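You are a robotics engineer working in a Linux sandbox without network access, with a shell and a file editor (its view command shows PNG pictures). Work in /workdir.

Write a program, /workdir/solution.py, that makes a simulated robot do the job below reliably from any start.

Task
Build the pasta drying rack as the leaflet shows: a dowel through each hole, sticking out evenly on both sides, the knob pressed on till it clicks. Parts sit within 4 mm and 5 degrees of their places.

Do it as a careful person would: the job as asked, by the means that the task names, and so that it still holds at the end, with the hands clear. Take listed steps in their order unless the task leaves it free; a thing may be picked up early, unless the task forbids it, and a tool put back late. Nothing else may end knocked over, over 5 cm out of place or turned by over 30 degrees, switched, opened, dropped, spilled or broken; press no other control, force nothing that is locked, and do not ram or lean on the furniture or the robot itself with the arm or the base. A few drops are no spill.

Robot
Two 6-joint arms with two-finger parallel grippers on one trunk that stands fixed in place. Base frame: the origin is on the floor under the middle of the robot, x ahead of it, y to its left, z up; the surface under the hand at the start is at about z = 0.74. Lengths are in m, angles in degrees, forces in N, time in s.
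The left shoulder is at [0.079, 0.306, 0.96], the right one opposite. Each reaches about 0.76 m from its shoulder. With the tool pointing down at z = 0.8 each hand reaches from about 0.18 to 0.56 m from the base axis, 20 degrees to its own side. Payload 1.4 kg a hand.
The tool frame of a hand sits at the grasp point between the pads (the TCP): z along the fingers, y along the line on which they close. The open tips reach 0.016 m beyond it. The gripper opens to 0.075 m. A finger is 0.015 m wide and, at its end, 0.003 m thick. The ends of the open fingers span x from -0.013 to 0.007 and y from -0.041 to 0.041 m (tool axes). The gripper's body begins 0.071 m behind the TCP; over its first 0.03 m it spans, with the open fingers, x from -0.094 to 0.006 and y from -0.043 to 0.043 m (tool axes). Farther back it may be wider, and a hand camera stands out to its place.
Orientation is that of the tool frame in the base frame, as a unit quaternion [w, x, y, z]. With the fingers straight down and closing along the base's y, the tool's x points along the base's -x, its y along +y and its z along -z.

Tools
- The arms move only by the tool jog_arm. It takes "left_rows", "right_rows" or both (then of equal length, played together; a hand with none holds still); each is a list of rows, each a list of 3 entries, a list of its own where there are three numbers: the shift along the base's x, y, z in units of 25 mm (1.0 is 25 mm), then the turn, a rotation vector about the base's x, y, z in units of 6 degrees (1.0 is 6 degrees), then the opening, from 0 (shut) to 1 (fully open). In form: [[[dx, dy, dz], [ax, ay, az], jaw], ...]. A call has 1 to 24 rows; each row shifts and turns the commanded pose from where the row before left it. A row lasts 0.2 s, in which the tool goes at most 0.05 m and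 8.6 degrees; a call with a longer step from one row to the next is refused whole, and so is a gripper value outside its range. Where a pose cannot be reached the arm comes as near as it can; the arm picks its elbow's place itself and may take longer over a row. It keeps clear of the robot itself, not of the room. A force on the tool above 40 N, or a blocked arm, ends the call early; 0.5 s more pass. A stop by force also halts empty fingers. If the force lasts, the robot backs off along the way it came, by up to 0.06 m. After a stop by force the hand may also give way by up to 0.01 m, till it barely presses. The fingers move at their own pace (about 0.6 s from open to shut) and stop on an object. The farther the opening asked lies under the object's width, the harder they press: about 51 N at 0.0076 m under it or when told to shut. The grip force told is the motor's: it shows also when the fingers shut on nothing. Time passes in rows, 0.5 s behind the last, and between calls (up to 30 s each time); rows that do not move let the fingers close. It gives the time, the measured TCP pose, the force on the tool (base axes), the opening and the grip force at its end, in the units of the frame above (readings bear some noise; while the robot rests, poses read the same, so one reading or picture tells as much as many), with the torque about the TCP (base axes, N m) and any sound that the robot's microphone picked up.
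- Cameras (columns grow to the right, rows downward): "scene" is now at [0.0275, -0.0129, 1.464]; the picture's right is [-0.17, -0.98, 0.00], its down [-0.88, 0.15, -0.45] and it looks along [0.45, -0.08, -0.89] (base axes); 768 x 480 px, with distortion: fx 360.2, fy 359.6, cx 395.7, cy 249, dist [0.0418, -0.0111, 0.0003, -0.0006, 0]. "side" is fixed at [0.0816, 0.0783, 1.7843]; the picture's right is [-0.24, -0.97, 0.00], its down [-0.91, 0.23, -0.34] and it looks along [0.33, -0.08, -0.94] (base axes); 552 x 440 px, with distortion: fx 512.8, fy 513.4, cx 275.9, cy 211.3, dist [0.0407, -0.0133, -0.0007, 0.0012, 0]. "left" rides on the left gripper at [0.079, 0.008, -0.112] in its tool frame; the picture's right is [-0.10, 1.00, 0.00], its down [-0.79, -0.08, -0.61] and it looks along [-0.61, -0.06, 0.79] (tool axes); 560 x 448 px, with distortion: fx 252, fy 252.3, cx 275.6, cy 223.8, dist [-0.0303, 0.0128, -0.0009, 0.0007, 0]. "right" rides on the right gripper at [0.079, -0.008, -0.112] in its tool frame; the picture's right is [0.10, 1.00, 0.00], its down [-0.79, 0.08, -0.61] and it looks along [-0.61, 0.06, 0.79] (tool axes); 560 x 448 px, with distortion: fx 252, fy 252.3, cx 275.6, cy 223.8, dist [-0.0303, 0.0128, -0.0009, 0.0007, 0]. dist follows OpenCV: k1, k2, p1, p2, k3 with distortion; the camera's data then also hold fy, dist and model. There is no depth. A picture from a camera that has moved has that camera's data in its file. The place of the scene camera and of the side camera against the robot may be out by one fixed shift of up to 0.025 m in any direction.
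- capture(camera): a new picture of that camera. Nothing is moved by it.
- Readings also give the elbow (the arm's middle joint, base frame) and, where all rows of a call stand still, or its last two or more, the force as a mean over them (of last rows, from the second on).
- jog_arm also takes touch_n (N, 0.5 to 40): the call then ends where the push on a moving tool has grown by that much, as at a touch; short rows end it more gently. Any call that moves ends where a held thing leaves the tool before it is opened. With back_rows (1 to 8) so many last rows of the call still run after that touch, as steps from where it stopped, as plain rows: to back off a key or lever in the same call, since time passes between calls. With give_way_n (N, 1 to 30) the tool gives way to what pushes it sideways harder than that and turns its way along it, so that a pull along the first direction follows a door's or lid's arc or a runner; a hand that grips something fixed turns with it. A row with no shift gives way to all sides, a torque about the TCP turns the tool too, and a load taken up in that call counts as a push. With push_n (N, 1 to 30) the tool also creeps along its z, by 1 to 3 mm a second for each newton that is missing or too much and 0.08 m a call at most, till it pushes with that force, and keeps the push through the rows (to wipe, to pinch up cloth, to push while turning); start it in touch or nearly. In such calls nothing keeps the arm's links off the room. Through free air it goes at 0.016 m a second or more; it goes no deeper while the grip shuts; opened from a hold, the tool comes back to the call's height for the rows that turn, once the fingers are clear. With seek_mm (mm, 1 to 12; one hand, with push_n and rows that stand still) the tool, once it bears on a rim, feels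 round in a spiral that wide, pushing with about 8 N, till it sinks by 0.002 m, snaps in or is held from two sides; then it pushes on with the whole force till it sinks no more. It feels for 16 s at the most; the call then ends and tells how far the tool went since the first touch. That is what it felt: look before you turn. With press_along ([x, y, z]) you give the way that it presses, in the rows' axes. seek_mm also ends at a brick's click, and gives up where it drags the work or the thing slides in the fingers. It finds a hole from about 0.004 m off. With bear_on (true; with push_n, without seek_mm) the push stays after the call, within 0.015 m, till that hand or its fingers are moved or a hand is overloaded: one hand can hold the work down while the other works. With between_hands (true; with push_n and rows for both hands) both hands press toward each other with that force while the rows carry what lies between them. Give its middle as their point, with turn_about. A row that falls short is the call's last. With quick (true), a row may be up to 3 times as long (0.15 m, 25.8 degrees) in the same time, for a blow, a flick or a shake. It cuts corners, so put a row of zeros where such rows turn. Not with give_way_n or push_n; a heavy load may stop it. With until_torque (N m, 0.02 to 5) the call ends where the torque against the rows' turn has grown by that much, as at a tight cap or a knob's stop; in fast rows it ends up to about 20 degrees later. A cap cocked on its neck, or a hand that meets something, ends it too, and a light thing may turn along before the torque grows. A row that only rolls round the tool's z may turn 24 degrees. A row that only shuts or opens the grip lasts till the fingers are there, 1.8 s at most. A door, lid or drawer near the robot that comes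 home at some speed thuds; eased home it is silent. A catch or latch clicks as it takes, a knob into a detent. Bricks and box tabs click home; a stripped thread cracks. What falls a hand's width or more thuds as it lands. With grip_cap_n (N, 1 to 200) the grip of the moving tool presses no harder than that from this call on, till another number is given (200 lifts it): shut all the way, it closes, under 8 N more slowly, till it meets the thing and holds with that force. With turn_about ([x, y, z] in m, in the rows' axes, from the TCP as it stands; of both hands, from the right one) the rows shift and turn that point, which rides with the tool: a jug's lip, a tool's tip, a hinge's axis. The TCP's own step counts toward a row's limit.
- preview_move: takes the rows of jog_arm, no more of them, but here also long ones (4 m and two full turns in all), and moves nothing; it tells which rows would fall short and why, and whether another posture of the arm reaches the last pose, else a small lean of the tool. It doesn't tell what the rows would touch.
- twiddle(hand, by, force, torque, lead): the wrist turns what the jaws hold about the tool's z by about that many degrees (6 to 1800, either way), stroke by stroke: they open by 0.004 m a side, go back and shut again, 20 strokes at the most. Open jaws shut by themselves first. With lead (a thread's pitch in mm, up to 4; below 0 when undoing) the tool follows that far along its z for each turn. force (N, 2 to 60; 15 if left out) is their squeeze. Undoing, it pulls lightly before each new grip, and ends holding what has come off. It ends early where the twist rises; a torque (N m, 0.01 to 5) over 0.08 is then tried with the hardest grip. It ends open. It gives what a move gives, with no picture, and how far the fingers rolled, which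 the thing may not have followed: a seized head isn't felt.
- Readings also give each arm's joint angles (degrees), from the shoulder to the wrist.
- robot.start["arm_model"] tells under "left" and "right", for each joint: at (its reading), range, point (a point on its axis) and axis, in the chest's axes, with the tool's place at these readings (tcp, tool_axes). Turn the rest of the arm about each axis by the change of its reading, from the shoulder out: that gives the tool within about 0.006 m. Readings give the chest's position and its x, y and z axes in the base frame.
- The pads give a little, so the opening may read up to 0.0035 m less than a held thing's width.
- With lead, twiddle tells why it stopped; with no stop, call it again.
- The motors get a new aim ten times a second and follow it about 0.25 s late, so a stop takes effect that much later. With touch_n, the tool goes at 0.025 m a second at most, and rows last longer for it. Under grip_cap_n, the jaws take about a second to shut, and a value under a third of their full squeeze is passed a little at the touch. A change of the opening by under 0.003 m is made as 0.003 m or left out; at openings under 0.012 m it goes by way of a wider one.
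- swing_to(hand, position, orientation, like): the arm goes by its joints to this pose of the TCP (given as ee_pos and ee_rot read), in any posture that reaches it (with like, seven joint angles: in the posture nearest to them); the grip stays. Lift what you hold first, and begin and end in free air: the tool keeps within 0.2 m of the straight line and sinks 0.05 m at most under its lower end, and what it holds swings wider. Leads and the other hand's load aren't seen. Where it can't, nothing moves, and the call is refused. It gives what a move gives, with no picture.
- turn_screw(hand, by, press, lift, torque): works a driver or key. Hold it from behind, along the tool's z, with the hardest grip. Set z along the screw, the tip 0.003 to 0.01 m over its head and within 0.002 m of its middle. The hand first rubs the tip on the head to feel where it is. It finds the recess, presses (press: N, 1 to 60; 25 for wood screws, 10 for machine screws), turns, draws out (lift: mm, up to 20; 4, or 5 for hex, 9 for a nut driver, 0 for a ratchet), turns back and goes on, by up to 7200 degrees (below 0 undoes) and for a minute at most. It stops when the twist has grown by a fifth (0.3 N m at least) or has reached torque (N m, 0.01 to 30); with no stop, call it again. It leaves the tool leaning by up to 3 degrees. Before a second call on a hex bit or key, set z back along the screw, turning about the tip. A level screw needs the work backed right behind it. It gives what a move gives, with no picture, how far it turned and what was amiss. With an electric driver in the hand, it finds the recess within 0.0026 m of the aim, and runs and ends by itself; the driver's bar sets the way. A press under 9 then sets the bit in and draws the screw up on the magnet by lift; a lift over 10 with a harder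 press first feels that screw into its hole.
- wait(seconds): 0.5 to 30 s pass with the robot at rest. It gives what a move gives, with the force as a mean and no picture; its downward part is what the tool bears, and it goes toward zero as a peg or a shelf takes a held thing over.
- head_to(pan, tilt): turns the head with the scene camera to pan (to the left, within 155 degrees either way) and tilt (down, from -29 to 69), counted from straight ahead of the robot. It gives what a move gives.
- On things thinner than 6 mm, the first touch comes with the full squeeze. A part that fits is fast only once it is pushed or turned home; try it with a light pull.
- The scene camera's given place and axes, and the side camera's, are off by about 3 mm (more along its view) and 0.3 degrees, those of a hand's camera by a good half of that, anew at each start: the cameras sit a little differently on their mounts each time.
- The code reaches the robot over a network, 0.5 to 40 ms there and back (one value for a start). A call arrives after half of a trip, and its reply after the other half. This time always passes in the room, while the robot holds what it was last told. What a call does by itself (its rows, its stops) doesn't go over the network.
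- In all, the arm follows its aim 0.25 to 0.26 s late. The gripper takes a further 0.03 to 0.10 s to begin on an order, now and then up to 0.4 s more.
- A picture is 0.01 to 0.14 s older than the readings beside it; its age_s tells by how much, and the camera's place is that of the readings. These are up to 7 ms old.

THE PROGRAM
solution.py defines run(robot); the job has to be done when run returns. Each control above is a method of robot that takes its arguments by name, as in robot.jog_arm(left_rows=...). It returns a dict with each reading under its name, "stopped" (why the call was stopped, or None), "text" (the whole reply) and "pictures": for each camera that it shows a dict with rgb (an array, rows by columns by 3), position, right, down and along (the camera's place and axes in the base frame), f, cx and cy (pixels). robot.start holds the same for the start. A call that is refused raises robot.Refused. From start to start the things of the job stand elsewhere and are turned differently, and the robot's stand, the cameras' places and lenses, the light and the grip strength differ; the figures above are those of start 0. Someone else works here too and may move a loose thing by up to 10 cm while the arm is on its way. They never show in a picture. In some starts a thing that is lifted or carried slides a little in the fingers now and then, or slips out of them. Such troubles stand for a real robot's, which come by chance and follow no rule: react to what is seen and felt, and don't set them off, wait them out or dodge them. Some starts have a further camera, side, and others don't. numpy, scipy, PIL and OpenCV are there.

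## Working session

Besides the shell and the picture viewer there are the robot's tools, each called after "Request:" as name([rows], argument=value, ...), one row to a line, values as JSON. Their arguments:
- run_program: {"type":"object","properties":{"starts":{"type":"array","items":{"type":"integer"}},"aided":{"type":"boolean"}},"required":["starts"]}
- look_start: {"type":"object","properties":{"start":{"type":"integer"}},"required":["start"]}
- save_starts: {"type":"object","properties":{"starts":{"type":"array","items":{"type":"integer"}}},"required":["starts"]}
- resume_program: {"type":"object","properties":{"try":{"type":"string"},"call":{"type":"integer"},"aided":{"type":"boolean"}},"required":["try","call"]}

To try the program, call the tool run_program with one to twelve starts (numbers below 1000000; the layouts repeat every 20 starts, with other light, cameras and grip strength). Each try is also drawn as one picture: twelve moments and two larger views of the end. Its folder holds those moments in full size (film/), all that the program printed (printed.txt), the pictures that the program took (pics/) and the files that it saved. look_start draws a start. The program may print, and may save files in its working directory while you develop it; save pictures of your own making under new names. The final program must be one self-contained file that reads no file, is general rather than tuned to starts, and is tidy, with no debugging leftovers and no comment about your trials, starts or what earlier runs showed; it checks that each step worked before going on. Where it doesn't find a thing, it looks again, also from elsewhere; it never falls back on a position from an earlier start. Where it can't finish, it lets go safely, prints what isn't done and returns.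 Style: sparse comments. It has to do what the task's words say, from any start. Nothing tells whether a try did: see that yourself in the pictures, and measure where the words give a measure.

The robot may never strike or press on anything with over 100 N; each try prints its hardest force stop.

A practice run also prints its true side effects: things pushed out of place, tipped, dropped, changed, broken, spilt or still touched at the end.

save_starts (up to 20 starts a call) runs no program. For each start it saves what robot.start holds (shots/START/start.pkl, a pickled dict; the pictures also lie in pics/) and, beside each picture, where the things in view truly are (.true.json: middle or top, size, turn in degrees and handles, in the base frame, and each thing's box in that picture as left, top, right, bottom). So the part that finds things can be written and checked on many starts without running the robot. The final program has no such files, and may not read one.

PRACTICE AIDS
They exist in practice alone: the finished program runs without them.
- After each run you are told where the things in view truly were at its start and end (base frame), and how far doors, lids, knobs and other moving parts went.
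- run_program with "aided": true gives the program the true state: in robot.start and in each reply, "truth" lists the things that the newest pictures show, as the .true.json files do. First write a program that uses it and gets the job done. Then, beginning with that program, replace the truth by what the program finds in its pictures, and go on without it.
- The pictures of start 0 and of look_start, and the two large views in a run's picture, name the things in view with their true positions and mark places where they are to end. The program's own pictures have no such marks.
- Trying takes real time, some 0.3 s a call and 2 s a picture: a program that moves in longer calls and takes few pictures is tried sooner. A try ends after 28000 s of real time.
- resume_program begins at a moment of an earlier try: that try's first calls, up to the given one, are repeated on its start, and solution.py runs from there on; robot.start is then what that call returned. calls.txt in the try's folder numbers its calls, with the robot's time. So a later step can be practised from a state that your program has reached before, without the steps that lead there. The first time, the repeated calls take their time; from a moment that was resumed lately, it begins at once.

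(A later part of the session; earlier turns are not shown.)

```bash
cd /workdir && cat src/f_job.py
```

```text
# ---------------------------------------------------------------- the job

HOVER, STANDOFF, EVEN = 0.05, 0.02, 0.0026
DIP = 1.6  # degrees; the loose post leans away from a push and would lock on a level dowel
DOWEL_ROLLS = np.outer([-1, 1], range(45, 91, 15)).ravel()
DOWEL_SIGHTS = [(-0.003, 0), (-0.06, 0), (-0.003, -0.03)]
SEATED = shift((FOOT_HEIGHT - TENON) * Z) @ spin(Z, [90, -90])
CAPPED = shift((POST_TOP + KNOB_RADIUS) * Z) @ spin(Z, np.arange(0, 360, 15))
FOOT_RIM = np.array([[*p[:2], z, 0] for p in FOOT.rims[0] if p[2] < 0.001 for z in (0.001, 0.017)])
Plan = namedtuple('Plan', 'comfort arm body turn grasp seat')


def threaded(k):
    """The poses of a dowel in hole k, in the post's frame."""
    along = deg(np.arctan2(*hole_axis(k)[1::-1]))
    return np.concatenate([shift(HOLES[k] * Z) @ spin(Z, along + end) @ spin(Y, DIP) @ spin(X, DOWEL_ROLLS)
                           for end in (0, 180)])


def off_table(T):
    """The hand's pose, raised as far as needed to keep its fingertips off the table."""
    lowest = apply(T, [[-0.011, 0, 0.016], [0.005, 0, 0.016]])[..., 2].min(-1)
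    return shift(np.multiply.outer(np.maximum(TABLE + 0.001 - lowest, 0), Z)) @ T


class Job(Rig):
    def __init__(self, robot):
        super().__init__(robot)
        self.homes, self.clicked, self.first = {}, False, self.arms[0]

    # Planning

    def pick_comfort(self, arm, body):
        """By turn of the body and grasp."""
        how = HANDLING[body.shape]
        T = body.world @ how.turns[:, None] @ how.grasps
        raised = off_table(T)
        ease = arm.comfort(shift(np.outer([0, HOVER / 2, HOVER], Z)) @ raised[:, :, None], arm.obstacles([body]), how.opening)
        return ease - 500 * (raised - T)[..., 2, 3]

    def plan(self, bodies, host, seats, arms=None):
        """The most comfortable way to bring one of the bodies to one of the seats, which are in the host's frame."""
        how, best = HANDLING[bodies[0].shape], (-np.inf, Plan(-99, *[None] * 5))
        strokes = shift(-np.outer(np.linspace(0, how.depth + STANDOFF, 5), how.way))
        path = (host.world @ seats if host else seats)[:, None] @ strokes
        others = [b for b in self.things if b not in bodies and b not in (host, self.foot) and b.parent is not self.post]
        room = 1000 * Obstacles(others + self.fixtures[1:]).distance(carried(path[:, -1], bodies[0].shape.beads)) + 10
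        held = [arm for arm in self.arms if arm.load in bodies]
        for arm in held or arms or self.arms:
            if held:
                bodies, grasps, ease = [arm.load], inv(arm.load.T)[None], np.full((1, 1, 1), 30.0)
            else:
                grasps, ease = how.grasps, np.array([self.pick_comfort(arm, b) for b in bodies])
            obstacles = arm.obstacles(bodies if len(bodies) == 1 else ())
            remote = np.array([[norm(b.place - self.foot.place)] for b in bodies])
            for g in np.flatnonzero(ease.max((0, 1)) > 0):
                T = path @ grasps[g]
                fit = np.minimum(room, arm.comfort(np.concatenate([T, T[:, :1] @ shift(-0.04 * Z)], 1), obstacles, how.opening))
                comfort = np.minimum(fit.max(), 2 * ease[..., g])
                score = 2 * np.minimum(comfort, 15) + 0.4 * (fit.max() + ease[..., g]) - 150 * remote - 99 * (comfort < 0)
                b, t = np.unravel_index(score.argmax(), score.shape)
                if score.max() > best[0]:
                    best = score.max(), Plan(comfort[b, t], arm, bodies[b], how.turns[t], grasps[g], seats[fit.argmax()])
        return best[1]

    def spare_dowels(self):
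        return [d for d in self.dowels if d in self.things and d.parent is not self.post]

    def footing(self, body, T):
        """The room round a body if it lay there; the knob can be moved aside."""
        loose = [b for b in self.things if b.parent is None and b not in (body, self.knob)]
        beads = FOOT_RIM if body is self.foot else body.shape.beads
        return Obstacles(loose + self.fixtures[1:] + self.rests).distance(carried(T, beads))

    def rehearse(self, spot, first, least):
        """The least comfort of building with the foot on that spot and the hands taking turns, this one first."""
        with self.belief.supposing():
            self.knob.T = shift(-Z)
            worst = 30 if spot is self.foot.T else self.plan([self.foot], None, spot @ spin(Z, [0, 180])).comfort
            self.foot.T = spot
            for k in range(-1, len(HOLES)):
                if worst > least:
                    plan = (self.plan([self.post], self.foot, SEATED) if k < 0 else
                            self.plan(self.spare_dowels(), self.post, threaded(k), [first.other if k % 2 else first]))
                    worst = min(worst, plan.comfort)
                    if plan.body:
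                        plan.body.parent, plan.body.T = self.post if k >= 0 else self.foot, plan.seat
        return worst

    def knob_comfort(self, spot, place):
        """How well the knob could be fetched from this place with the finished rack a little nearer than that spot."""
        with self.belief.supposing():
            self.foot.T, self.knob.T = shift(0.012 * unit((place - spot)[:3, 3] * [1, 1, 0])) @ spot, place
            self.post.parent, self.post.T = self.foot, SEATED[0]
            for k, dowel in enumerate(self.dowels):
                dowel.parent, dowel.T = self.post, threaded(k)[0]
            room = 1000 * Obstacles([Body(spot, None, FOOT)]).distance(carried(place, KNOB.beads))
            return min(room, self.plan([self.knob], self.post, CAPPED).comfort) if room > 6 else -99

    def choose_spot(self):
        """Where the foot should stand, with room for the dowels' tails, and the hand for the first dowel."""
        (near, right), (far, left) = self.area
        spots = [self.foot.T]
        for yaw in (45, 135):
            for x in np.arange(max(near + 0.085, 0.27), far, 0.01):
                row = pose(turn(Z, yaw), [[x, y, TABLE] for y in np.arange(right, left, 0.004)])
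                room = self.footing(self.foot, row)
                if room.max() > 0.009:
                    spots.append(row[np.argmax(np.minimum(room, 0.03) - 0.1 * abs(row[:, 1, 3] - (left + right) / 2))])
        best = -np.inf, self.foot.T, self.arms[0]
        for spot in spots:
            bonus = 4 * (spot is self.foot.T) + 4 * (self.knob_comfort(spot, self.knob.T) > 5) - 20 * abs(spot[0, 3] - 0.4)
            for first in self.arms:
                least, most = best[0] - bonus, 18 if spot is self.foot.T else min(18, 9 + 400 * self.footing(self.foot, spot))
                comfort = min(self.rehearse(spot, first, least), most) if least < most else least
                if comfort > least:
                    best = comfort + bonus, spot, first
        return best[1:]

    # Moving parts

    def require(self, bodies):
        for body in bodies:
            if body not in self.things:
                raise Trouble(f'the {HANDLING[body.shape].name} cannot be found')

    def confirm(self, arms, bodies, sliding=()):
        self.require(bodies)
        astray = self.observe([self.picture(arm) for arm in arms], bodies, sliding)
        astray = [b for b in astray if b in sliding or b.shape is not DOWEL or b.parent is not self.post]
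        for body in astray:
            if body.parent is None:
                self.lose(body)
        if astray:
            raise Trouble(f'the {HANDLING[astray[0].shape].name} is not where it was')

    def inspect(self, arm, body, at):
        """Look at a body from two sides."""
        Q, eyes = arm.viewpoints(at, 0.18, 0.28)
        sides, last = unit(eyes - at), unit(arm.eye.place - at)
        for _ in range(2):
            last = sides[arm.visit(Q, np.minimum(norm(sides - last, axis=1), 1) + 0.5 * sides[:, 2] - travel(Q, arm.q))]
            self.confirm([arm], [body])

    def grasp(self, arm, body, where, away):
        """Close the hand on a body, coming in against this direction; where() gives the hand's pose."""
        how, bodies = HANDLING[body.shape], [body] if body.parent is None else [self.foot] + self.rack
        arm.other.park()
        if self.belief.doubt(body, None, where()[:3, 3]) > 0.004:
            self.inspect(arm, body, body.place)
        arm.jaw = how.opening
        arm.go(shift(HOVER * away) @ where())
        if body.parent is None:
            self.unsettle(body, 1.5)
        self.confirm([arm], bodies)
        arm.settle(shift(0.6 * HOVER * away) @ where(), 0.002)
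        self.confirm([arm], bodies)
        try:
            arm.settle(where())
            arm.grip(0)
            if not -0.005 < arm.width - how.width < 0.003:
                raise Trouble(f'the {arm.side} hand missed the {how.name}')
        except Trouble:
            arm.grip(how.opening)
            arm.shift(HOVER * away)
            if body.parent is None:
                self.lose(body)
            raise
        self.homes.setdefault(body, body.T)
        self.untouched.discard(body)
        self.belief.attach(body, arm.hand)
        self.slacken(body, 1, 0.7)

    def pick(self, plan):
        plan.body.T = plan.body.T @ plan.turn
        self.homes.pop(plan.body, None)
        self.grasp(plan.arm, plan.body, lambda: off_table(plan.body.world @ plan.grasp), Z)
        plan.arm.shift(0.02 * Z, 0.01, 0)
        plan.arm.back_off()
        self.unsettle(plan.body)
        self.observe([self.picture(plan.arm), self.picture()], [plan.body])

    def put_down(self, arm, place):
        body, how = arm.load, HANDLING[arm.load.shape]
        arm.go(shift(HOVER * Z) @ place @ inv(body.T))
        self.unsettle(body)
        self.observe([self.picture(arm), self.picture()], [body])
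        arm.settle(shift(0.015 * Z) @ place @ inv(body.T), 0.002)
        arm.line(shift(-0.002 * Z) @ place @ inv(body.T), 0.005)
        body.parent, body.T = None, place
        self.belief.forget(body, spread([3, 3, 0.5], [0.1, 0.1, 2]))
        arm.grip(how.opening)
        arm.shift(HOVER * Z)
        self.confirm([arm], [body])

    def set_aside(self, arm):
        """Put what the hand holds back where it lay, or else on a free place near there."""
        body, home = arm.load, self.homes[arm.load]
        low = shift((TABLE + DOWEL_RADIUS - home[2, 3]) * Z * (body.shape is DOWEL)) @ home
        places = nudge(low, self.rng.normal(size=(2000, 6)) * [0.1, 0.1, 0, 0, 0, 0.6])
        places = np.concatenate([home[None], places[self.footing(body, places) > 0.012]])
        T, obstacles, width = places[:, None] @ inv(body.T), arm.obstacles(), HANDLING[body.shape].opening
        ease = np.minimum(arm.comfort(T, obstacles, width), arm.comfort(shift(HOVER * Z) @ T, obstacles, width, True))
        if ease.max() < 0:
            raise Trouble(f'there is no place to put the {HANDLING[body.shape].name} down')
        self.put_down(arm, places[np.argmax(np.minimum(ease, 10) - 20 * norm(gap(places, home)[:, :3], axis=1))])

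    def empty_hands(self, but=()):
        for arm in self.arms:
            if arm.load and arm.load not in but:
                self.set_aside(arm)

    def fetch(self, bodies, host, seats, rather=None):
        """Get one of the bodies into a hand so that it can reach a seat."""
        if not bodies:
            raise Trouble('no dowel can be found')
        self.require(bodies)
        self.empty_hands(bodies)
        for _ in range(4):
            plan, held = self.plan(bodies, host, seats, rather and [rather]), [arm for arm in self.arms if arm.load in bodies]
            if plan.comfort < 3:
                plan = self.plan(bodies, host, seats)
            if held and plan.comfort > 0:
                return plan
            if held:
                self.set_aside(held[0])
            elif plan.comfort > 0:
                self.pick(plan)
        raise Trouble(f'the {HANDLING[bodies[0].shape].name} cannot be brought to its place')

    def release(self, arm, host):
        body = arm.load
        self.belief.attach(body, host)
        arm.grip(HANDLING[body.shape].opening)
        arm.shift(-0.04 * arm.T[:3, 2], 0.012)
        self.jostle()

    def watch(self, arm, points, way, poses):
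        """Bring the other hand's camera to two places, at right angles round the way in and clear of these poses."""
        eye = arm.other
        Q, places = eye.viewpoints(points, 0.15, 0.32, arm.beads(arm.joints(poses), HANDLING[arm.load.shape].opening))
        sides = unit(places - points[0])
        across = unit(np.cross(sides, way))
        worth = -3 * norm(places - points[0], axis=1) - 2 * (sides @ way + 0.2) ** 2
        for body in self.things:
            if body is not arm.load:
                at, ends = apply(inv(body.world), points[0]), apply(inv(body.world), places)
                worth -= 3 * body.shape.hides(at, ends, 0.004 * (body.shape is DOWEL))
                if body.shape is arm.load.shape:
                    worth -= 0.5 * body.shape.hides(at, 2 * at - ends, 0.007)
        angle = norm(np.cross(across[:, None], across), axis=2)
        k = eye.visit(Q, worth + (worth + 1.5 * angle).max(1, initial=-9) + 0.2 * sides[:, 2] - 0.1 * travel(Q, eye.q))
        yield
        eye.visit(Q, worth + 1.5 * angle[k] - 0.1 * travel(Q, eye.q))
        yield

    def enter(self, plan, host, sights):
        """Line the held body up with its seat and start it in; sights are points to keep in view, from the mouth."""
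        arm, body, how = plan.arm, plan.body, HANDLING[plan.body.shape]
        cameras = [arm.other, arm] if body.shape is KNOB else [arm.other]
        bodies = [body, host] + [self.foot] * (host is self.post)

        def goal(short):
            return host.world @ plan.seat @ shift(-np.multiply.outer(how.depth + short, how.way))

        def miss(short):
            return apply(goal(short), how.tip) - apply(body.world, how.tip)

        def mouth_as_seen():
            return apply(inv(arm.other.eye.world) @ goal(0), how.tip)

        def approach():
            """Bring the tip to the mouth; False if it touched the host on the way."""
            start = mouth_as_seen()
            for _ in range(7):
                arm.shift(miss(0.0025), 0.004)
                self.confirm(cameras, bodies)
                if norm(mouth_as_seen() - start) > 0.0025:
                    return False
                if norm(np.cross(miss(0.0025), way)) < 0.0008 and norm(miss(0.0025)) < 0.002:
                    break
            return True

        def stroke():
            poses = goal(np.linspace(-how.depth, STANDOFF, 5)) @ inv(body.T)
            return np.concatenate([poses, poses[:1] @ shift(-0.04 * Z)])

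        def line_up():
            """Set the body straight before the mouth; False if it turned in the fingers meanwhile."""
            self.unsettle(body)
            self.jostle()
            self.observe([self.picture(arm), self.picture()], bodies, [body])
            self.unsettle(body, 0.7)
            for _ in self.watch(arm, apply(goal(0), how.tip) + np.array([way * a + Z * b for a, b in sights]), way, stroke()):
< truncated lines 297-301 >
...(0.7) or norm(miss(0.01)) > 0.004:
                        held = body.T
                        arm.line(goal(0.01) @ inv(held))
                        self.slacken(body, 0.2, 0.15)
                        self.confirm(cameras, bodies, [body])
                        if norm(gap(body.T, held)[3:]) > rad(3):
                            return False
            return True

        def stir_in():
            t, side = np.arange(1, 21)[:, None], unit(np.cross(way, X + Z))
            stir = np.cos(1.25 * t) * side + np.sin(1.25 * t) * np.cross(way, side)
            arm.play(shift(0.00045 * t * way + 0.0005 * np.minimum(np.minimum(t, 20 - t), 3) * stir) @ arm.aim, 0)
            arm.shift(min(0.011, how.depth / 2) * way, 0.002)
            self.jostle()
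            self.slacken(body, 0.2, 0.2)
            self.confirm(cameras, bodies)
            return -miss(0) @ way > min(0.008, how.depth / 2)

        arm.other.park()
        arm.go(goal(STANDOFF) @ inv(body.T))
        for _ in range(3):
            way, start, entered = goal(0)[:3, :3] @ how.way, arm.T, False
            try:
                entered = line_up() and approach() and stir_in()
            finally:
                if arm.load and not entered:
                    retreat = arm.twist if body.shape is DOWEL else arm.shift
                    retreat(min(gap(start, arm.T)[:3] @ way, -0.005) * way)
            if entered:
                return
        raise Trouble(f'the {how.name} would not go in')

    # The steps

    def get_ready(self):
        for arm in self.arms:
            arm.park()
        self.call('head_to', pan=-5, tilt=58)
        self.call('wait', seconds=0.5)

    def move(self, body, place):
        plan = self.fetch([body], None, place @ HANDLING[body.shape].turns)
        self.put_down(plan.arm, plan.seat)

    def knob_place(self, spot):
        """A free place near the knob, if possible one from which it can be fetched when the rack stands on that spot."""
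        (near, right), (far, left) = self.area
        places = shift([[x, y, TABLE + KNOB_RADIUS] for x in np.arange(max(near + 0.01, 0.19), far, 0.015)
                        for y in np.arange(right, left, 0.015)])
        room = np.minimum(self.footing(self.knob, places), Obstacles([Body(spot, None, FOOT)]).distance(carried(places, KNOB.beads)))
        places, best = places[room > 0.018], (0, None)
        for place in places[np.argsort(norm(places[:, :3, 3] - self.knob.place, axis=1))]:
            later = min(max(self.knob_comfort(spot, place), 1), 12)
            if later > best[0]:
                now = self.plan([self.knob], None, place @ HANDLING[KNOB].turns).comfort
                best = (min(later, now), place) if min(later, now) > best[0] else best
            if best[0] == 12:
                break
        return best[1]

    def draw_post_near(self):
        """From far out the post can't be taken at an angle that lets the wrist stand it upright."""
        self.empty_hands()
        grasp = self.post.world @ HANDLING[POST].grasps.reshape(4, 4, -1, 4, 4)[:, 1, 2]
        grasp = grasp[grasp[:, 2, 2].argmin()]
        places = self.post.T @ shift(-np.outer([0.06, 0.045, 0.03], Z))
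        places = places[self.footing(self.post, places) > 0]
        if len(places) and max(arm.chain.margin(arm.joints(grasp)) for arm in self.arms) < 0:
            self.move(self.post, places[0])

    def place_foot(self):
        self.empty_hands()
        spot, self.first = self.choose_spot()
        if spot is self.foot.T:
            return
        if Obstacles([Body(spot, None, FOOT)]).distance(carried(self.knob.T, KNOB.beads)) < 0.012:
            place = self.knob_place(spot)
            if place is None:
                raise Trouble('there is no room for the knob')
            self.move(self.knob, place)
        self.move(self.foot, spot)
        if norm(self.foot.place - spot[:3, 3]) > 0.01 or abs(self.foot.T[:3, 0] @ spot[:3, 1]) > 0.1:
            raise Trouble('the foot came to stand off its spot')

    def clear_knob(self):
        """Move the knob if the finished rack would bar the way to it."""
        now = self.knob_comfort(self.foot.T, self.knob.T) if self.knob.parent is None else 30
        if now < 3:
            self.empty_hands()
            place = self.knob_place(self.foot.T)
            if place is not None and self.knob_comfort(self.foot.T, place) > max(now + 3, 0):
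                self.move(self.knob, place)

    def set_post(self):
        if self.post.parent is self.foot:
            return
        plan = self.fetch([self.post], self.foot, SEATED)
        arm, bodies = plan.arm, [self.post, self.foot]
        self.enter(plan, self.foot, [(-0.003, 0), (0, 0.07)])
        for _ in range(4):
            arm.shift(-0.008 * Z, 0.003)
            self.jostle()
            self.slacken(self.post, 0.5, 0.3)
            self.confirm([arm.other], bodies)
            if gap(self.post.world, self.foot.world @ plan.seat)[2] < 0.0015:
                break
        else:
            arm.shift(0.06 * Z, 0.008)
            raise Trouble('the post sticks in the foot')
        arm.shift(gap(arm.told, arm.aim)[2] * Z)
        self.release(arm, self.foot)
        self.post.T = plan.seat
        self.belief.forget(self.post, spread([0.5, 0.5, 0.3], 1))
        self.confirm([arm.other], bodies)

    def offset(self, k):
        """The move that would leave the dowel in hole k sticking out evenly."""
        axis = self.post.world[:3, :3] @ hole_axis(k)
        return axis * ((apply(self.post.world, HOLES[k] * Z) - self.holes[k].place) @ axis)

    def steer(self, arm, k, way, short, dip):
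        """The hand's move that brings the dowel this near the middle of the upright post, on a dipping line."""
        T, centre = arm.load.world, apply(self.foot.world, self.post.T[:3, 3] + HOLES[k] * Z)
        way = unit(way - rad(dip) * Z)
        R = rot(np.cross(T[:3, 0], way) * np.sign(T[:3, 0] @ way)) @ T[:3, :3]
        lean = (apply(self.post.world, HOLES[k] * Z) - centre) @ way if dip else 0
        return arm.error(pose(R, centre + way * (lean - short)) @ inv(arm.load.T))

    def slide(self, arm, k):
        """Move the held dowel to the middle, watching whether it runs through the post or takes the rack along."""
        dowel, spot, last, lag, tight = self.holes[k], self.foot.place, 0 * X, 0, False
        bodies = [dowel, self.post, self.foot]

        def allow(step):
            self.jostle()
            self.belief.loosen(self.foot, spread([200 * step, 0, 0], 0, np.c_[way, np.cross(Z, way), Z]))
            self.slacken(dowel, 0.3, 0.15)
            self.belief.pin(dowel, self.post, apply(self.post.world, HOLES[k] * Z), 0.0005)

        for _ in range(25):
            before = self.offset(k)
            way, step = unit(before * [1, 1, 0]), min(norm(before), 0.011 if tight else 0.02)
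            if norm(before) < (0.001 if before @ last > 0 else 0.0017):
                return arm.shift(self.steer(arm, k, way, 0, 0), 0.002)
            if way @ last <= 0:
                arm.shift(self.steer(arm, k, way, norm(before), DIP), 0.004, 0)
                lag = 0
            move, last = self.steer(arm, k, way, norm(before) - step, DIP)[:3], way
            if tight:
                arm.twist(move)
            else:
                arm.shift(move, 0.005)
            allow(step)
            astray = self.observe([self.picture(arm.other)], bodies)
            lag += step - (before - self.offset(k)) @ way
            if astray or lag > 0.011:
                arm.twist(0 * X)
                allow(step)
                self.confirm([arm.other], bodies)
                if norm(self.foot.place - spot) > 0.035:
                    break
                tight, last = True, 0 * X
        raise Trouble(f'dowel {k + 1} sticks in its hole')

    def regrip(self, k):
        """Take hold of the dowel in hole k near its longer end, with the other hand's camera watching."""
        dowel, how, d = self.holes[k], HANDLING[DOWEL], self.offset(k)
        if dowel.world[:3, 0] @ d < 0:
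            dowel.T = dowel.T @ spin(Z, 180)
        grasps = (spin(X, np.arange(0, 360, 15))[:, None] @ how.grasps).reshape(-1, 4, 4)
        T = shift(np.outer([0, 0.5, 1], d)) @ (dowel.world @ grasps)[:, None]
        T = np.concatenate([T, T[:, ::2] @ shift(-HOVER * Z)], 1)
        comfort = np.array([arm.comfort(T, arm.obstacles([dowel]), how.opening) for arm in self.arms])
        a, g = np.unravel_index((comfort + 3 * T[:, 0, 2, 2] ** 2).argmax(), comfort.shape)
        if comfort[a, g] < 0:
            raise Trouble(f'dowel {k + 1} cannot be reached')
        self.grasp(self.arms[a], dowel, lambda: dowel.world @ grasps[g], -T[g, 0, :3, 2])
        return self.arms[a], T[g]

    def measure(self, cameras, dowels):
        """Look where these threaded dowels lie in their holes."""
        for dowel in dowels:
            self.unsettle(dowel)
        self.confirm(cameras, [self.foot] + self.rack, dowels)

    def measure_row(self, row):
        """Look squarely at the dowels of one direction, from two places."""
        axis, middle = self.post.world[:3, :3] @ hole_axis(row), apply(self.post.world, HOLES[row::2].mean() * Z)
        points = middle + np.array([a * axis + b * Z for a, b in ((0, 0), (-0.145, 0.07), (0.145, 0.07), (-0.145, -0.07), (0.145, -0.07))])
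        self.empty_hands()
        for arm in self.arms:
            arm.other.park()
            Q, eyes = arm.viewpoints(points, 0.25, 0.36)
            sides = unit(eyes - middle)
            arm.visit(Q, -2 * abs(sides @ axis) - abs(sides[:, 2] - 0.4) - 2 * norm(eyes - middle, axis=1))
            self.jostle()
            self.measure([arm], [d for d in self.holes[row::2] if d])

    def centre(self, k, arm, poses=None):
        """Slide the held dowel to the middle of hole k and let go; with poses, first bring up a camera clear of them."""
        dowel, way = self.holes[k], unit(self.offset(k))
        try:
            if poses is not None:
                mouth = apply(self.post.world, HOLES[k] * Z) - POST_HALF * way
                next(self.watch(arm, mouth + [way * a + Z * b for a, b in DOWEL_SIGHTS[::2]], way, poses))
                self.confirm([arm.other], [dowel, self.post, self.foot])
            self.slide(arm, k)
        finally:
            inside = norm((dowel.place - self.post.place) @ way) < DOWEL_HALF - 0.005
            if inside and arm.load:
                self.release(arm, self.post)
            elif inside:
                self.missing.remove(dowel)
                self.holes[k], dowel.parent, dowel.T = dowel, self.post, inv(self.post.world) @ dowel.world
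                self.belief.forget(dowel, spread([12, 1, 1], 1, dowel.T[:3, :3]))
            elif arm.load:
                self.holes[k] = None
                arm.twist(-0.04 * way)
        self.measure([arm.other, None], [dowel])

    def thread(self, k, within):
        if self.holes[k] is None:
            self.clear_knob()
            plan = self.fetch(self.spare_dowels(), self.post, threaded(k), self.first.other if k % 2 else self.first)
            self.enter(plan, self.post, DOWEL_SIGHTS)
            self.holes[k] = plan.body
            self.centre(k, plan.arm)
        for _ in range(3):
            if norm(self.offset(k)) > within:
                self.measure_row(k % 2)
            if norm(self.offset(k)) <= within:
                return
            self.centre(k, *self.regrip(k))
            within = max(within, EVEN)
        raise Trouble(f'dowel {k + 1} is not in the middle')

    def uneven(self):
        return [k for k, dowel in enumerate(self.holes) if dowel is None or norm(self.offset(k)) > EVEN]

    def even_out(self):
        """Measure all dowels and set right those that have shifted."""
        for _ in range(4):
            self.measure_row(0)
            self.measure_row(1)
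            if not self.uneven():
                return
            for k in self.uneven():
                self.thread(k, 0.8 * EVEN)
        raise Trouble('the dowels keep shifting')

    def press_knob(self):
        if self.clicked:
            return
        plan = self.fetch([self.knob], self.post, CAPPED)
        arm, self.sounds = plan.arm, []
        self.enter(plan, self.post, [(0.007, 0), (0.05, 0)])
        steady = arm.told
        try:
            for _ in range(14):
                if any(word in ''.join(self.sounds) for word in ('snap', 'click')):
                    self.clicked = True
                    break
                arm.bear(-3 * Z, steady)
        finally:
            arm.shift(gap(arm.told, arm.aim), 0.008)
            if arm.load and not self.clicked:
                arm.shift(0.03 * Z, 0.006)
        if not self.clicked:
            raise Trouble('the knob did not click')
        self.release(arm, self.post)

    def attempt(self, step, *arguments):
        for tries_left in range(4, -1, -1):
            try:
                return step(*arguments)
            except Trouble:
                if not tries_left:
                    raise
            self.recover()

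    def recover(self):
        for _ in range(3):
            with suppress(Trouble):
                self.call('wait', seconds=1.5)
                with suppress(Slipped):
                    self.feel()
                for arm in self.arms:
                    try:
                        arm.park()
                    except Trouble:
                        arm.back_off()
                self.survey()
            if self.foot in self.things and self.post in self.things:
                break
        self.require([self.foot, self.post])

    def build(self):
        self.attempt(self.get_ready)
        self.attempt(self.survey)
        self.attempt(self.calibrate)
        self.attempt(self.furnish)
        self.attempt(self.draw_post_near)
        self.attempt(self.place_foot)
        self.attempt(self.set_post)
        for k in range(len(HOLES)):
            self.attempt(self.thread, k, 2 * EVEN)
        self.attempt(self.even_out)
        self.attempt(self.press_knob)
        self.attempt(self.even_out)
        self.attempt(self.get_ready)

    def give_up(self, trouble):
        for step in (self.empty_hands, self.empty_hands, self.get_ready):
            with suppress(Trouble):
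                step()
        undone = ['the post is not in the foot'] * (self.post.parent is not self.foot)
        undone += [f'dowel {k + 1} is uneven' if self.holes[k] else f'hole {k + 1} has no dowel' for k in self.uneven()]
        undone += ['the knob is not on'] * (self.knob.parent is not self.post)
        undone += [f'the {arm.side} hand found no safe place to let go' for arm in self.arms if arm.load]
        print(f'Stopped because {trouble}. Not done: {"; ".join(undone) or "the last check"}.')


def run(robot):
    job = Job(robot)
    try:
        job.build()
    except Trouble as trouble:
        job.give_up(trouble)
```

```bash
cd /workdir && sed -n 290,305p src/f_job.py; cat src/e_rig.py
```

```text
        def line_up():
            """Set the body straight before the mouth; False if it turned in the fingers meanwhile."""
            self.unsettle(body)
            self.jostle()
            self.observe([self.picture(arm), self.picture()], bodies, [body])
            self.unsettle(body, 0.7)
            for _ in self.watch(arm, apply(goal(0), how.tip) + np.array([way * a + Z * b for a, b in sights]), way, stroke()):
                self.confirm(cameras, bodies, [body])
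                for _ in range(2):
                    if arm.comfort(stroke(), arm.obstacles(), how.opening) < -4:
                        raise Trouble(f'the {how.name} sits askew in the {arm.side} hand')
                    if norm(gap(goal(0), body.world)[3:]) > rad(0.7) or norm(miss(0.01)) > 0.004:
                        held = body.T
                        arm.line(goal(0.01) @ inv(held))
                        self.slacken(body, 0.2, 0.15)
                        self.confirm(cameras, bodies, [body])


# ---------------------------------------------------------------- the robot and what it knows of the table

Handling = namedtuple('Handling', 'name grasps turns opening width way tip depth')


def grasps_from_above(places, tilts, depth, yaws=(0,)):
    return np.array([shift(place) @ spin(Z, yaw) @ spin(Y, -tilt) @ pose(DOWN) @ shift([0.003, 0, -depth])
                     for place in places for yaw in yaws for tilt in tilts])


POST_GRASPS = grasps_from_above(np.outer([0.098, 0.118, 0.146, 0.166], X), range(-25, 6, 5), 0.002)
HANDLING = {
    FOOT: Handling('foot', grasps_from_above([[0, (FOOT_HALF[1] + MORTISE_HALF[1]) / 2, 0.023]], range(-20, 21, 10), 0.009, (0, 180)),
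                   spin(Z, [0, 180]), 0.067, FOOT_HALF[1] - MORTISE_HALF[1], -Z, np.zeros(3), 0.0),
    POST: Handling('post', np.concatenate([spin(Z, roll) @ pose(LYING.T) @ POST_GRASPS for roll in (0, 90, 180, 270)]),
                   spin(Z, [0]), 0.055, 2 * POST_HALF, -Z, np.zeros(3), TENON),
    DOWEL: Handling('dowel', grasps_from_above([-0.112 * X], range(-40, 41, 10), 0.004, (0, 180)),
                    spin(Z, [0, 180]), 0.03, 2 * DOWEL_RADIUS, X, DOWEL_HALF * X, DOWEL_HALF + POST_HALF),
    KNOB: Handling('knob', grasps_from_above([0 * X], (0, 10, 20, 25, 30, 35, 40, 45), 0.005),
                   spin(Z, np.arange(0, 360, 15)), 0.055, 2 * KNOB_RADIUS, -Z, -KNOB_RADIUS * Z, PIN)}


def fixture(lo, hi, T=np.eye(4)):
    shape = Shape()
    shape.solids = [(np.array(lo, float), np.array(hi, float), 0.0)]
    return Body(T, shape=shape)


def doubtful(found, least=0.45):
    return [b for b, (hits, in_sight) in found.items() if in_sight >= 10 and hits < (least - 0.2 * (b.shape is KNOB)) * in_sight]


class Rig:
    def __init__(self, robot):
        self.robot, self.belief, self.rng = robot, Belief(), np.random.default_rng(0)
        self.parts = [self.belief.forget(Body(np.eye(4), None, shape), spread(0, 0))
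                      for shape in [FOOT, POST, KNOB] + [DOWEL] * len(HOLES)]
        self.foot, self.post, self.knob, *self.dowels = self.parts
        self.missing, self.untouched, self.holes = list(self.parts), set(self.parts), [None] * len(HOLES)
        self.fixtures = [fixture([-1, -2, 0], [2, 2, TABLE]), fixture([-0.3, -0.43, 0.795], [0.158, 0.43, 0.862]),
                         fixture([-0.05, -0.04, 0.8], [0.05, 0.04, 1.5])]
        self.trunk = Obstacles(self.fixtures[1:])
        self.gains = {name: white_balance(pic) for name, pic in robot.start['pictures'].items()}
        self.arms = [Arm(self, side, robot.start) for side in ('left', 'right')]
        self.scene_eye, self.sounds = None, []

    @property
    def things(self):
        """The parts whose places are known."""
        return [b for b in self.parts if not any(b is m or b.rides_on(m) for m in self.missing)]

    @property
    def rack(self):
        return [b for b in self.parts if b.rides_on(self.foot)]

    @property
    def standing(self):
        """What the arms must avoid: a rack that has shifted still stands near its old place."""
        return self.things + ([self.foot] + self.rack if self.rack and self.foot in self.missing else [])

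    def lose(self, body):
        if body not in self.missing:
            self.missing.append(body)
        self.untouched.discard(body)
        self.holes = [None if dowel is body else dowel for dowel in self.holes]
        body.T, body.parent = body.world, None

    def call(self, name, **arguments):
        try:
            reply = getattr(self.robot, name)(**arguments)
        except self.robot.Refused as refusal:
            raise Trouble(f'{name} was refused: {refusal}')
        for arm in self.arms:
            arm.read(reply)
        self.sounds.append(str(reply.get('heard', '')))
        return reply

    def feel(self):
        for arm in self.arms:
            body = arm.load
            if body and arm.width < 0.6 * HANDLING[body.shape].width:
                self.lose(body)
                raise Slipped(f'the {HANDLING[body.shape].name} slipped out of the {arm.side} hand')

    def picture(self, arm=None):
        name = arm.side if arm else 'scene'
        pic = self.robot.capture(camera=name)['pictures'][name]
        if arm:
            arm.update(camera_pose(pic) @ inv(arm.mount))
        elif self.scene_eye is None:
            self.scene_eye = self.belief.forget(Body(camera_pose(pic)), spread(12, 0.35))
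        beads = [carried(a.T, hand_beads(a.width)) if a is arm else a.bulk() for a in self.arms]
        return View(pic, arm.eye if arm else self.scene_eye, np.vstack(beads), self.gains[name])

    def slacken(self, body, mm, degrees):
        """Allow for a held body having slid in the fingers."""
        B = np.eye(6)
        B[:3, 3:] = -skew(body.T[:3, 3])
        self.belief.loosen(body, B @ spread(mm, degrees) @ B.T)

    def jostle(self, much=1):
        """Allow for the rack having been touched."""
        self.belief.loosen(self.foot, much ** 2 * spread([1.2, 1.2, 0.05], [0.1, 0.1, 0.5]))
        if self.post.parent is self.foot:
            self.belief.loosen(self.post, spread(0.1, [0.8, 0.8, 0.4]))

    def unsettle(self, body, much=1):
        """Allow for a body having shifted in the ways that are open to it."""
        if body.parent is None:
            self.belief.loosen(body, much ** 2 * spread([2, 2, 0.1], [0.05, 0.05, 1]))
        elif body.parent is self.foot:
            self.jostle(1.5 * much)
        elif body.parent is self.post:
            self.belief.loosen(body, spread([1.5 * much, 0.3, 0.3], [0, 0.8, 0.8], body.T[:3, :3]))
        else:
            self.slacken(body, much * np.array([2, 0.5, 2]), much * np.array([0.5, 1.5, 0.7]))

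    def observe(self, views, bodies, sliding=()):
        """Learn from the views; gives the bodies that aren't where believed. The sliding ones may have moved lengthwise."""
        belief, bodies = self.belief, [b for b in bodies if b in self.things]
        prior, found = belief.save(), belief.fit(views, bodies, self.things)
        for much, least in ((1, 0.75), (4, 0.45)):
            weak, first = doubtful(found, least), belief.save()
            if weak:
                belief.restore(prior)
                for body in weak:
                    self.unsettle(body, much)
                wider, again = belief.save(), belief.fit(views, bodies, self.things)
                if sum(again[b][0] - found[b][0] * (1.08 if b in weak else 1) for b in bodies) > 3:
                    prior, found = wider, again
                else:
                    belief.restore(first)
        astray = doubtful(found)
        long = [b for b in bodies if b.shape.spine and b not in astray and (b.parent is None or b in sliding)]
        slid = {b: apply(b.T, d * b.shape.spine[0]) for b in long if (d := overshoot(views, b, self.things))}
        if astray or slid:
            belief.restore(prior)
            for body, origin in slid.items():
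                axis = body.shape.spine[0]
                body.T = body.T @ shift(axis * (apply(inv(body.T), origin) @ axis))
                belief.loosen(body, spread(3 * axis, 0, body.T[:3, :3]))
            belief.fit(views, [b for b in bodies if b not in astray], self.things)
        return astray

    def choose(self, views, body, ways):
        """Try each way in which the body may lie and keep the best, if the views bear it out."""
        best, kept, bodies = -np.inf, None, [body] + [b for b in self.parts if b.rides_on(body)]
        for T in ways:
            with self.belief.supposing():
                body.T = T
                found = self.belief.fit(views, bodies, self.things)
                hits, in_sight = sum(found.values())
                if hits >= 4 and body not in doubtful(found) and 2 * hits - in_sight > best + 1:
                    best, kept = 2 * hits - in_sight, self.belief.save()
        if kept:
            self.belief.restore(kept)
        return kept is not None

    def find(self, view):
        for shape in HANDLING:
            wanted = [b for b in self.missing if b.shape is shape]
            if shape is FOOT and self.rack:
                tries, doubt = [shift(NEARBY) @ self.foot.T], spread([14, 14, 0.3], [0.1, 0.1, 7])
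            else:
                tries, doubt = guesses(view, shape, len(wanted) + 3, self.things), spread([6, 6, 0.6], [0.1, 0.1, 2])
            for ways in tries if wanted else []:
                body, saved = wanted[0], self.belief.save()
                body.T = ways[0]
                self.belief.forget(body, doubt if body in self.untouched or shape is FOOT else spread([7, 7, 6], 2))
                self.belief.tie(body, view.eye)
                self.missing.remove(body)
                if self.choose([view], body, ways):
                    wanted.remove(body)
                else:
                    self.missing.append(body)
                    self.belief.restore(saved)
                if not wanted:
                    break

    def look_around(self):
        """Views of the table: first from the head, then from the hands."""
        for arm in self.arms:
            arm.park()
        yield self.picture()
        for y in (0.05, -0.1, 0.25, -0.3, 0.0, -0.2):
            arm, spot = self.arms[y < 0], np.array([self.rng.uniform(0.3, 0.45), y, TABLE])
            if arm.load is None:
                Q, eyes = arm.viewpoints(spot, 0.36, 0.45)
                arm.visit(Q, unit(eyes - spot)[:, 2])
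                yield self.picture(arm)
                arm.park()

    def survey(self):
        """Check the parts that lie or stand on the table, and find those that are missing."""
        for view in self.look_around():
            loose = [b for b in self.things if b.parent is None]
            for body in loose:
                self.unsettle(body)
            for body in self.observe([view], loose):
                self.lose(body)
            self.find(view)
            if not self.missing:
                return
        raise Trouble('not found: ' + ', '.join(HANDLING[b.shape].name for b in self.missing))

    def calibrate(self):
        """Learn each arm's joint offsets from unlike views of the parts."""
        for arm in self.arms:
            arm.other.park()
            seen = []
            for _ in range(4):
                large = [b for b in (self.foot, self.post) if b in self.things]
                if len(large) < 2:
                    raise Trouble('a part was moved')
                Q, eyes = arm.viewpoints([self.foot.place, apply(self.post.world, 0.14 * Z)], 0.27, 0.36)
                room = np.minimum(arm.obstacles().distance(arm.beads(Q)), headroom(arm.beads(Q)))
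                novelty = np.min([norm(Q - q, axis=1) for q in seen] or [Q[:, 0] * 0], 0)
                seen.append(Q[arm.visit(Q, np.minimum(novelty, 1.3) + unit(eyes - self.foot.place)[:, 2]
                                        + np.minimum(room, 0.06) * 30)])
                view = self.picture(arm)
                for body in self.observe([view], large + [self.knob] if len(seen) == 1 else self.things):
                    if body in large:
                        self.lose(body)

    def furnish(self):
        """Fence off the leaflet, the dowel rests and whatever stands beside the parts."""
        for arm in self.arms:
            arm.park()
        view = self.picture()
        self.observe([view], self.things)
        P = np.vstack([carried(b.world, b.shape.beads) for b in self.things])
        self.area = P[:, :2].min(0), P[:, :2].max(0)
        (_, right), (far, left) = self.area
        score, T = find_leaflet(view)
        if score < 0.15 or T[0, 3] < far:
            T = shift([far + 0.015, 0, TABLE])
        self.fixtures += [fixture([0, -0.5, -0.1], [0.1, 0.9, 0.31], T @ spin(Y, LEAFLET_LEAN)),
                          fixture([0, left + 0.085, 0], [1, 1, 0.83]), fixture([0, -1, 0], [1, right - 0.085, 0.83])]
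        self.rests = [fixture([-0.017, -0.02, -0.02], [0.017, 0.02, -0.003], d.world @ shift(end * X))
                      for d in self.dowels for end in (-0.083, 0.083)]
```

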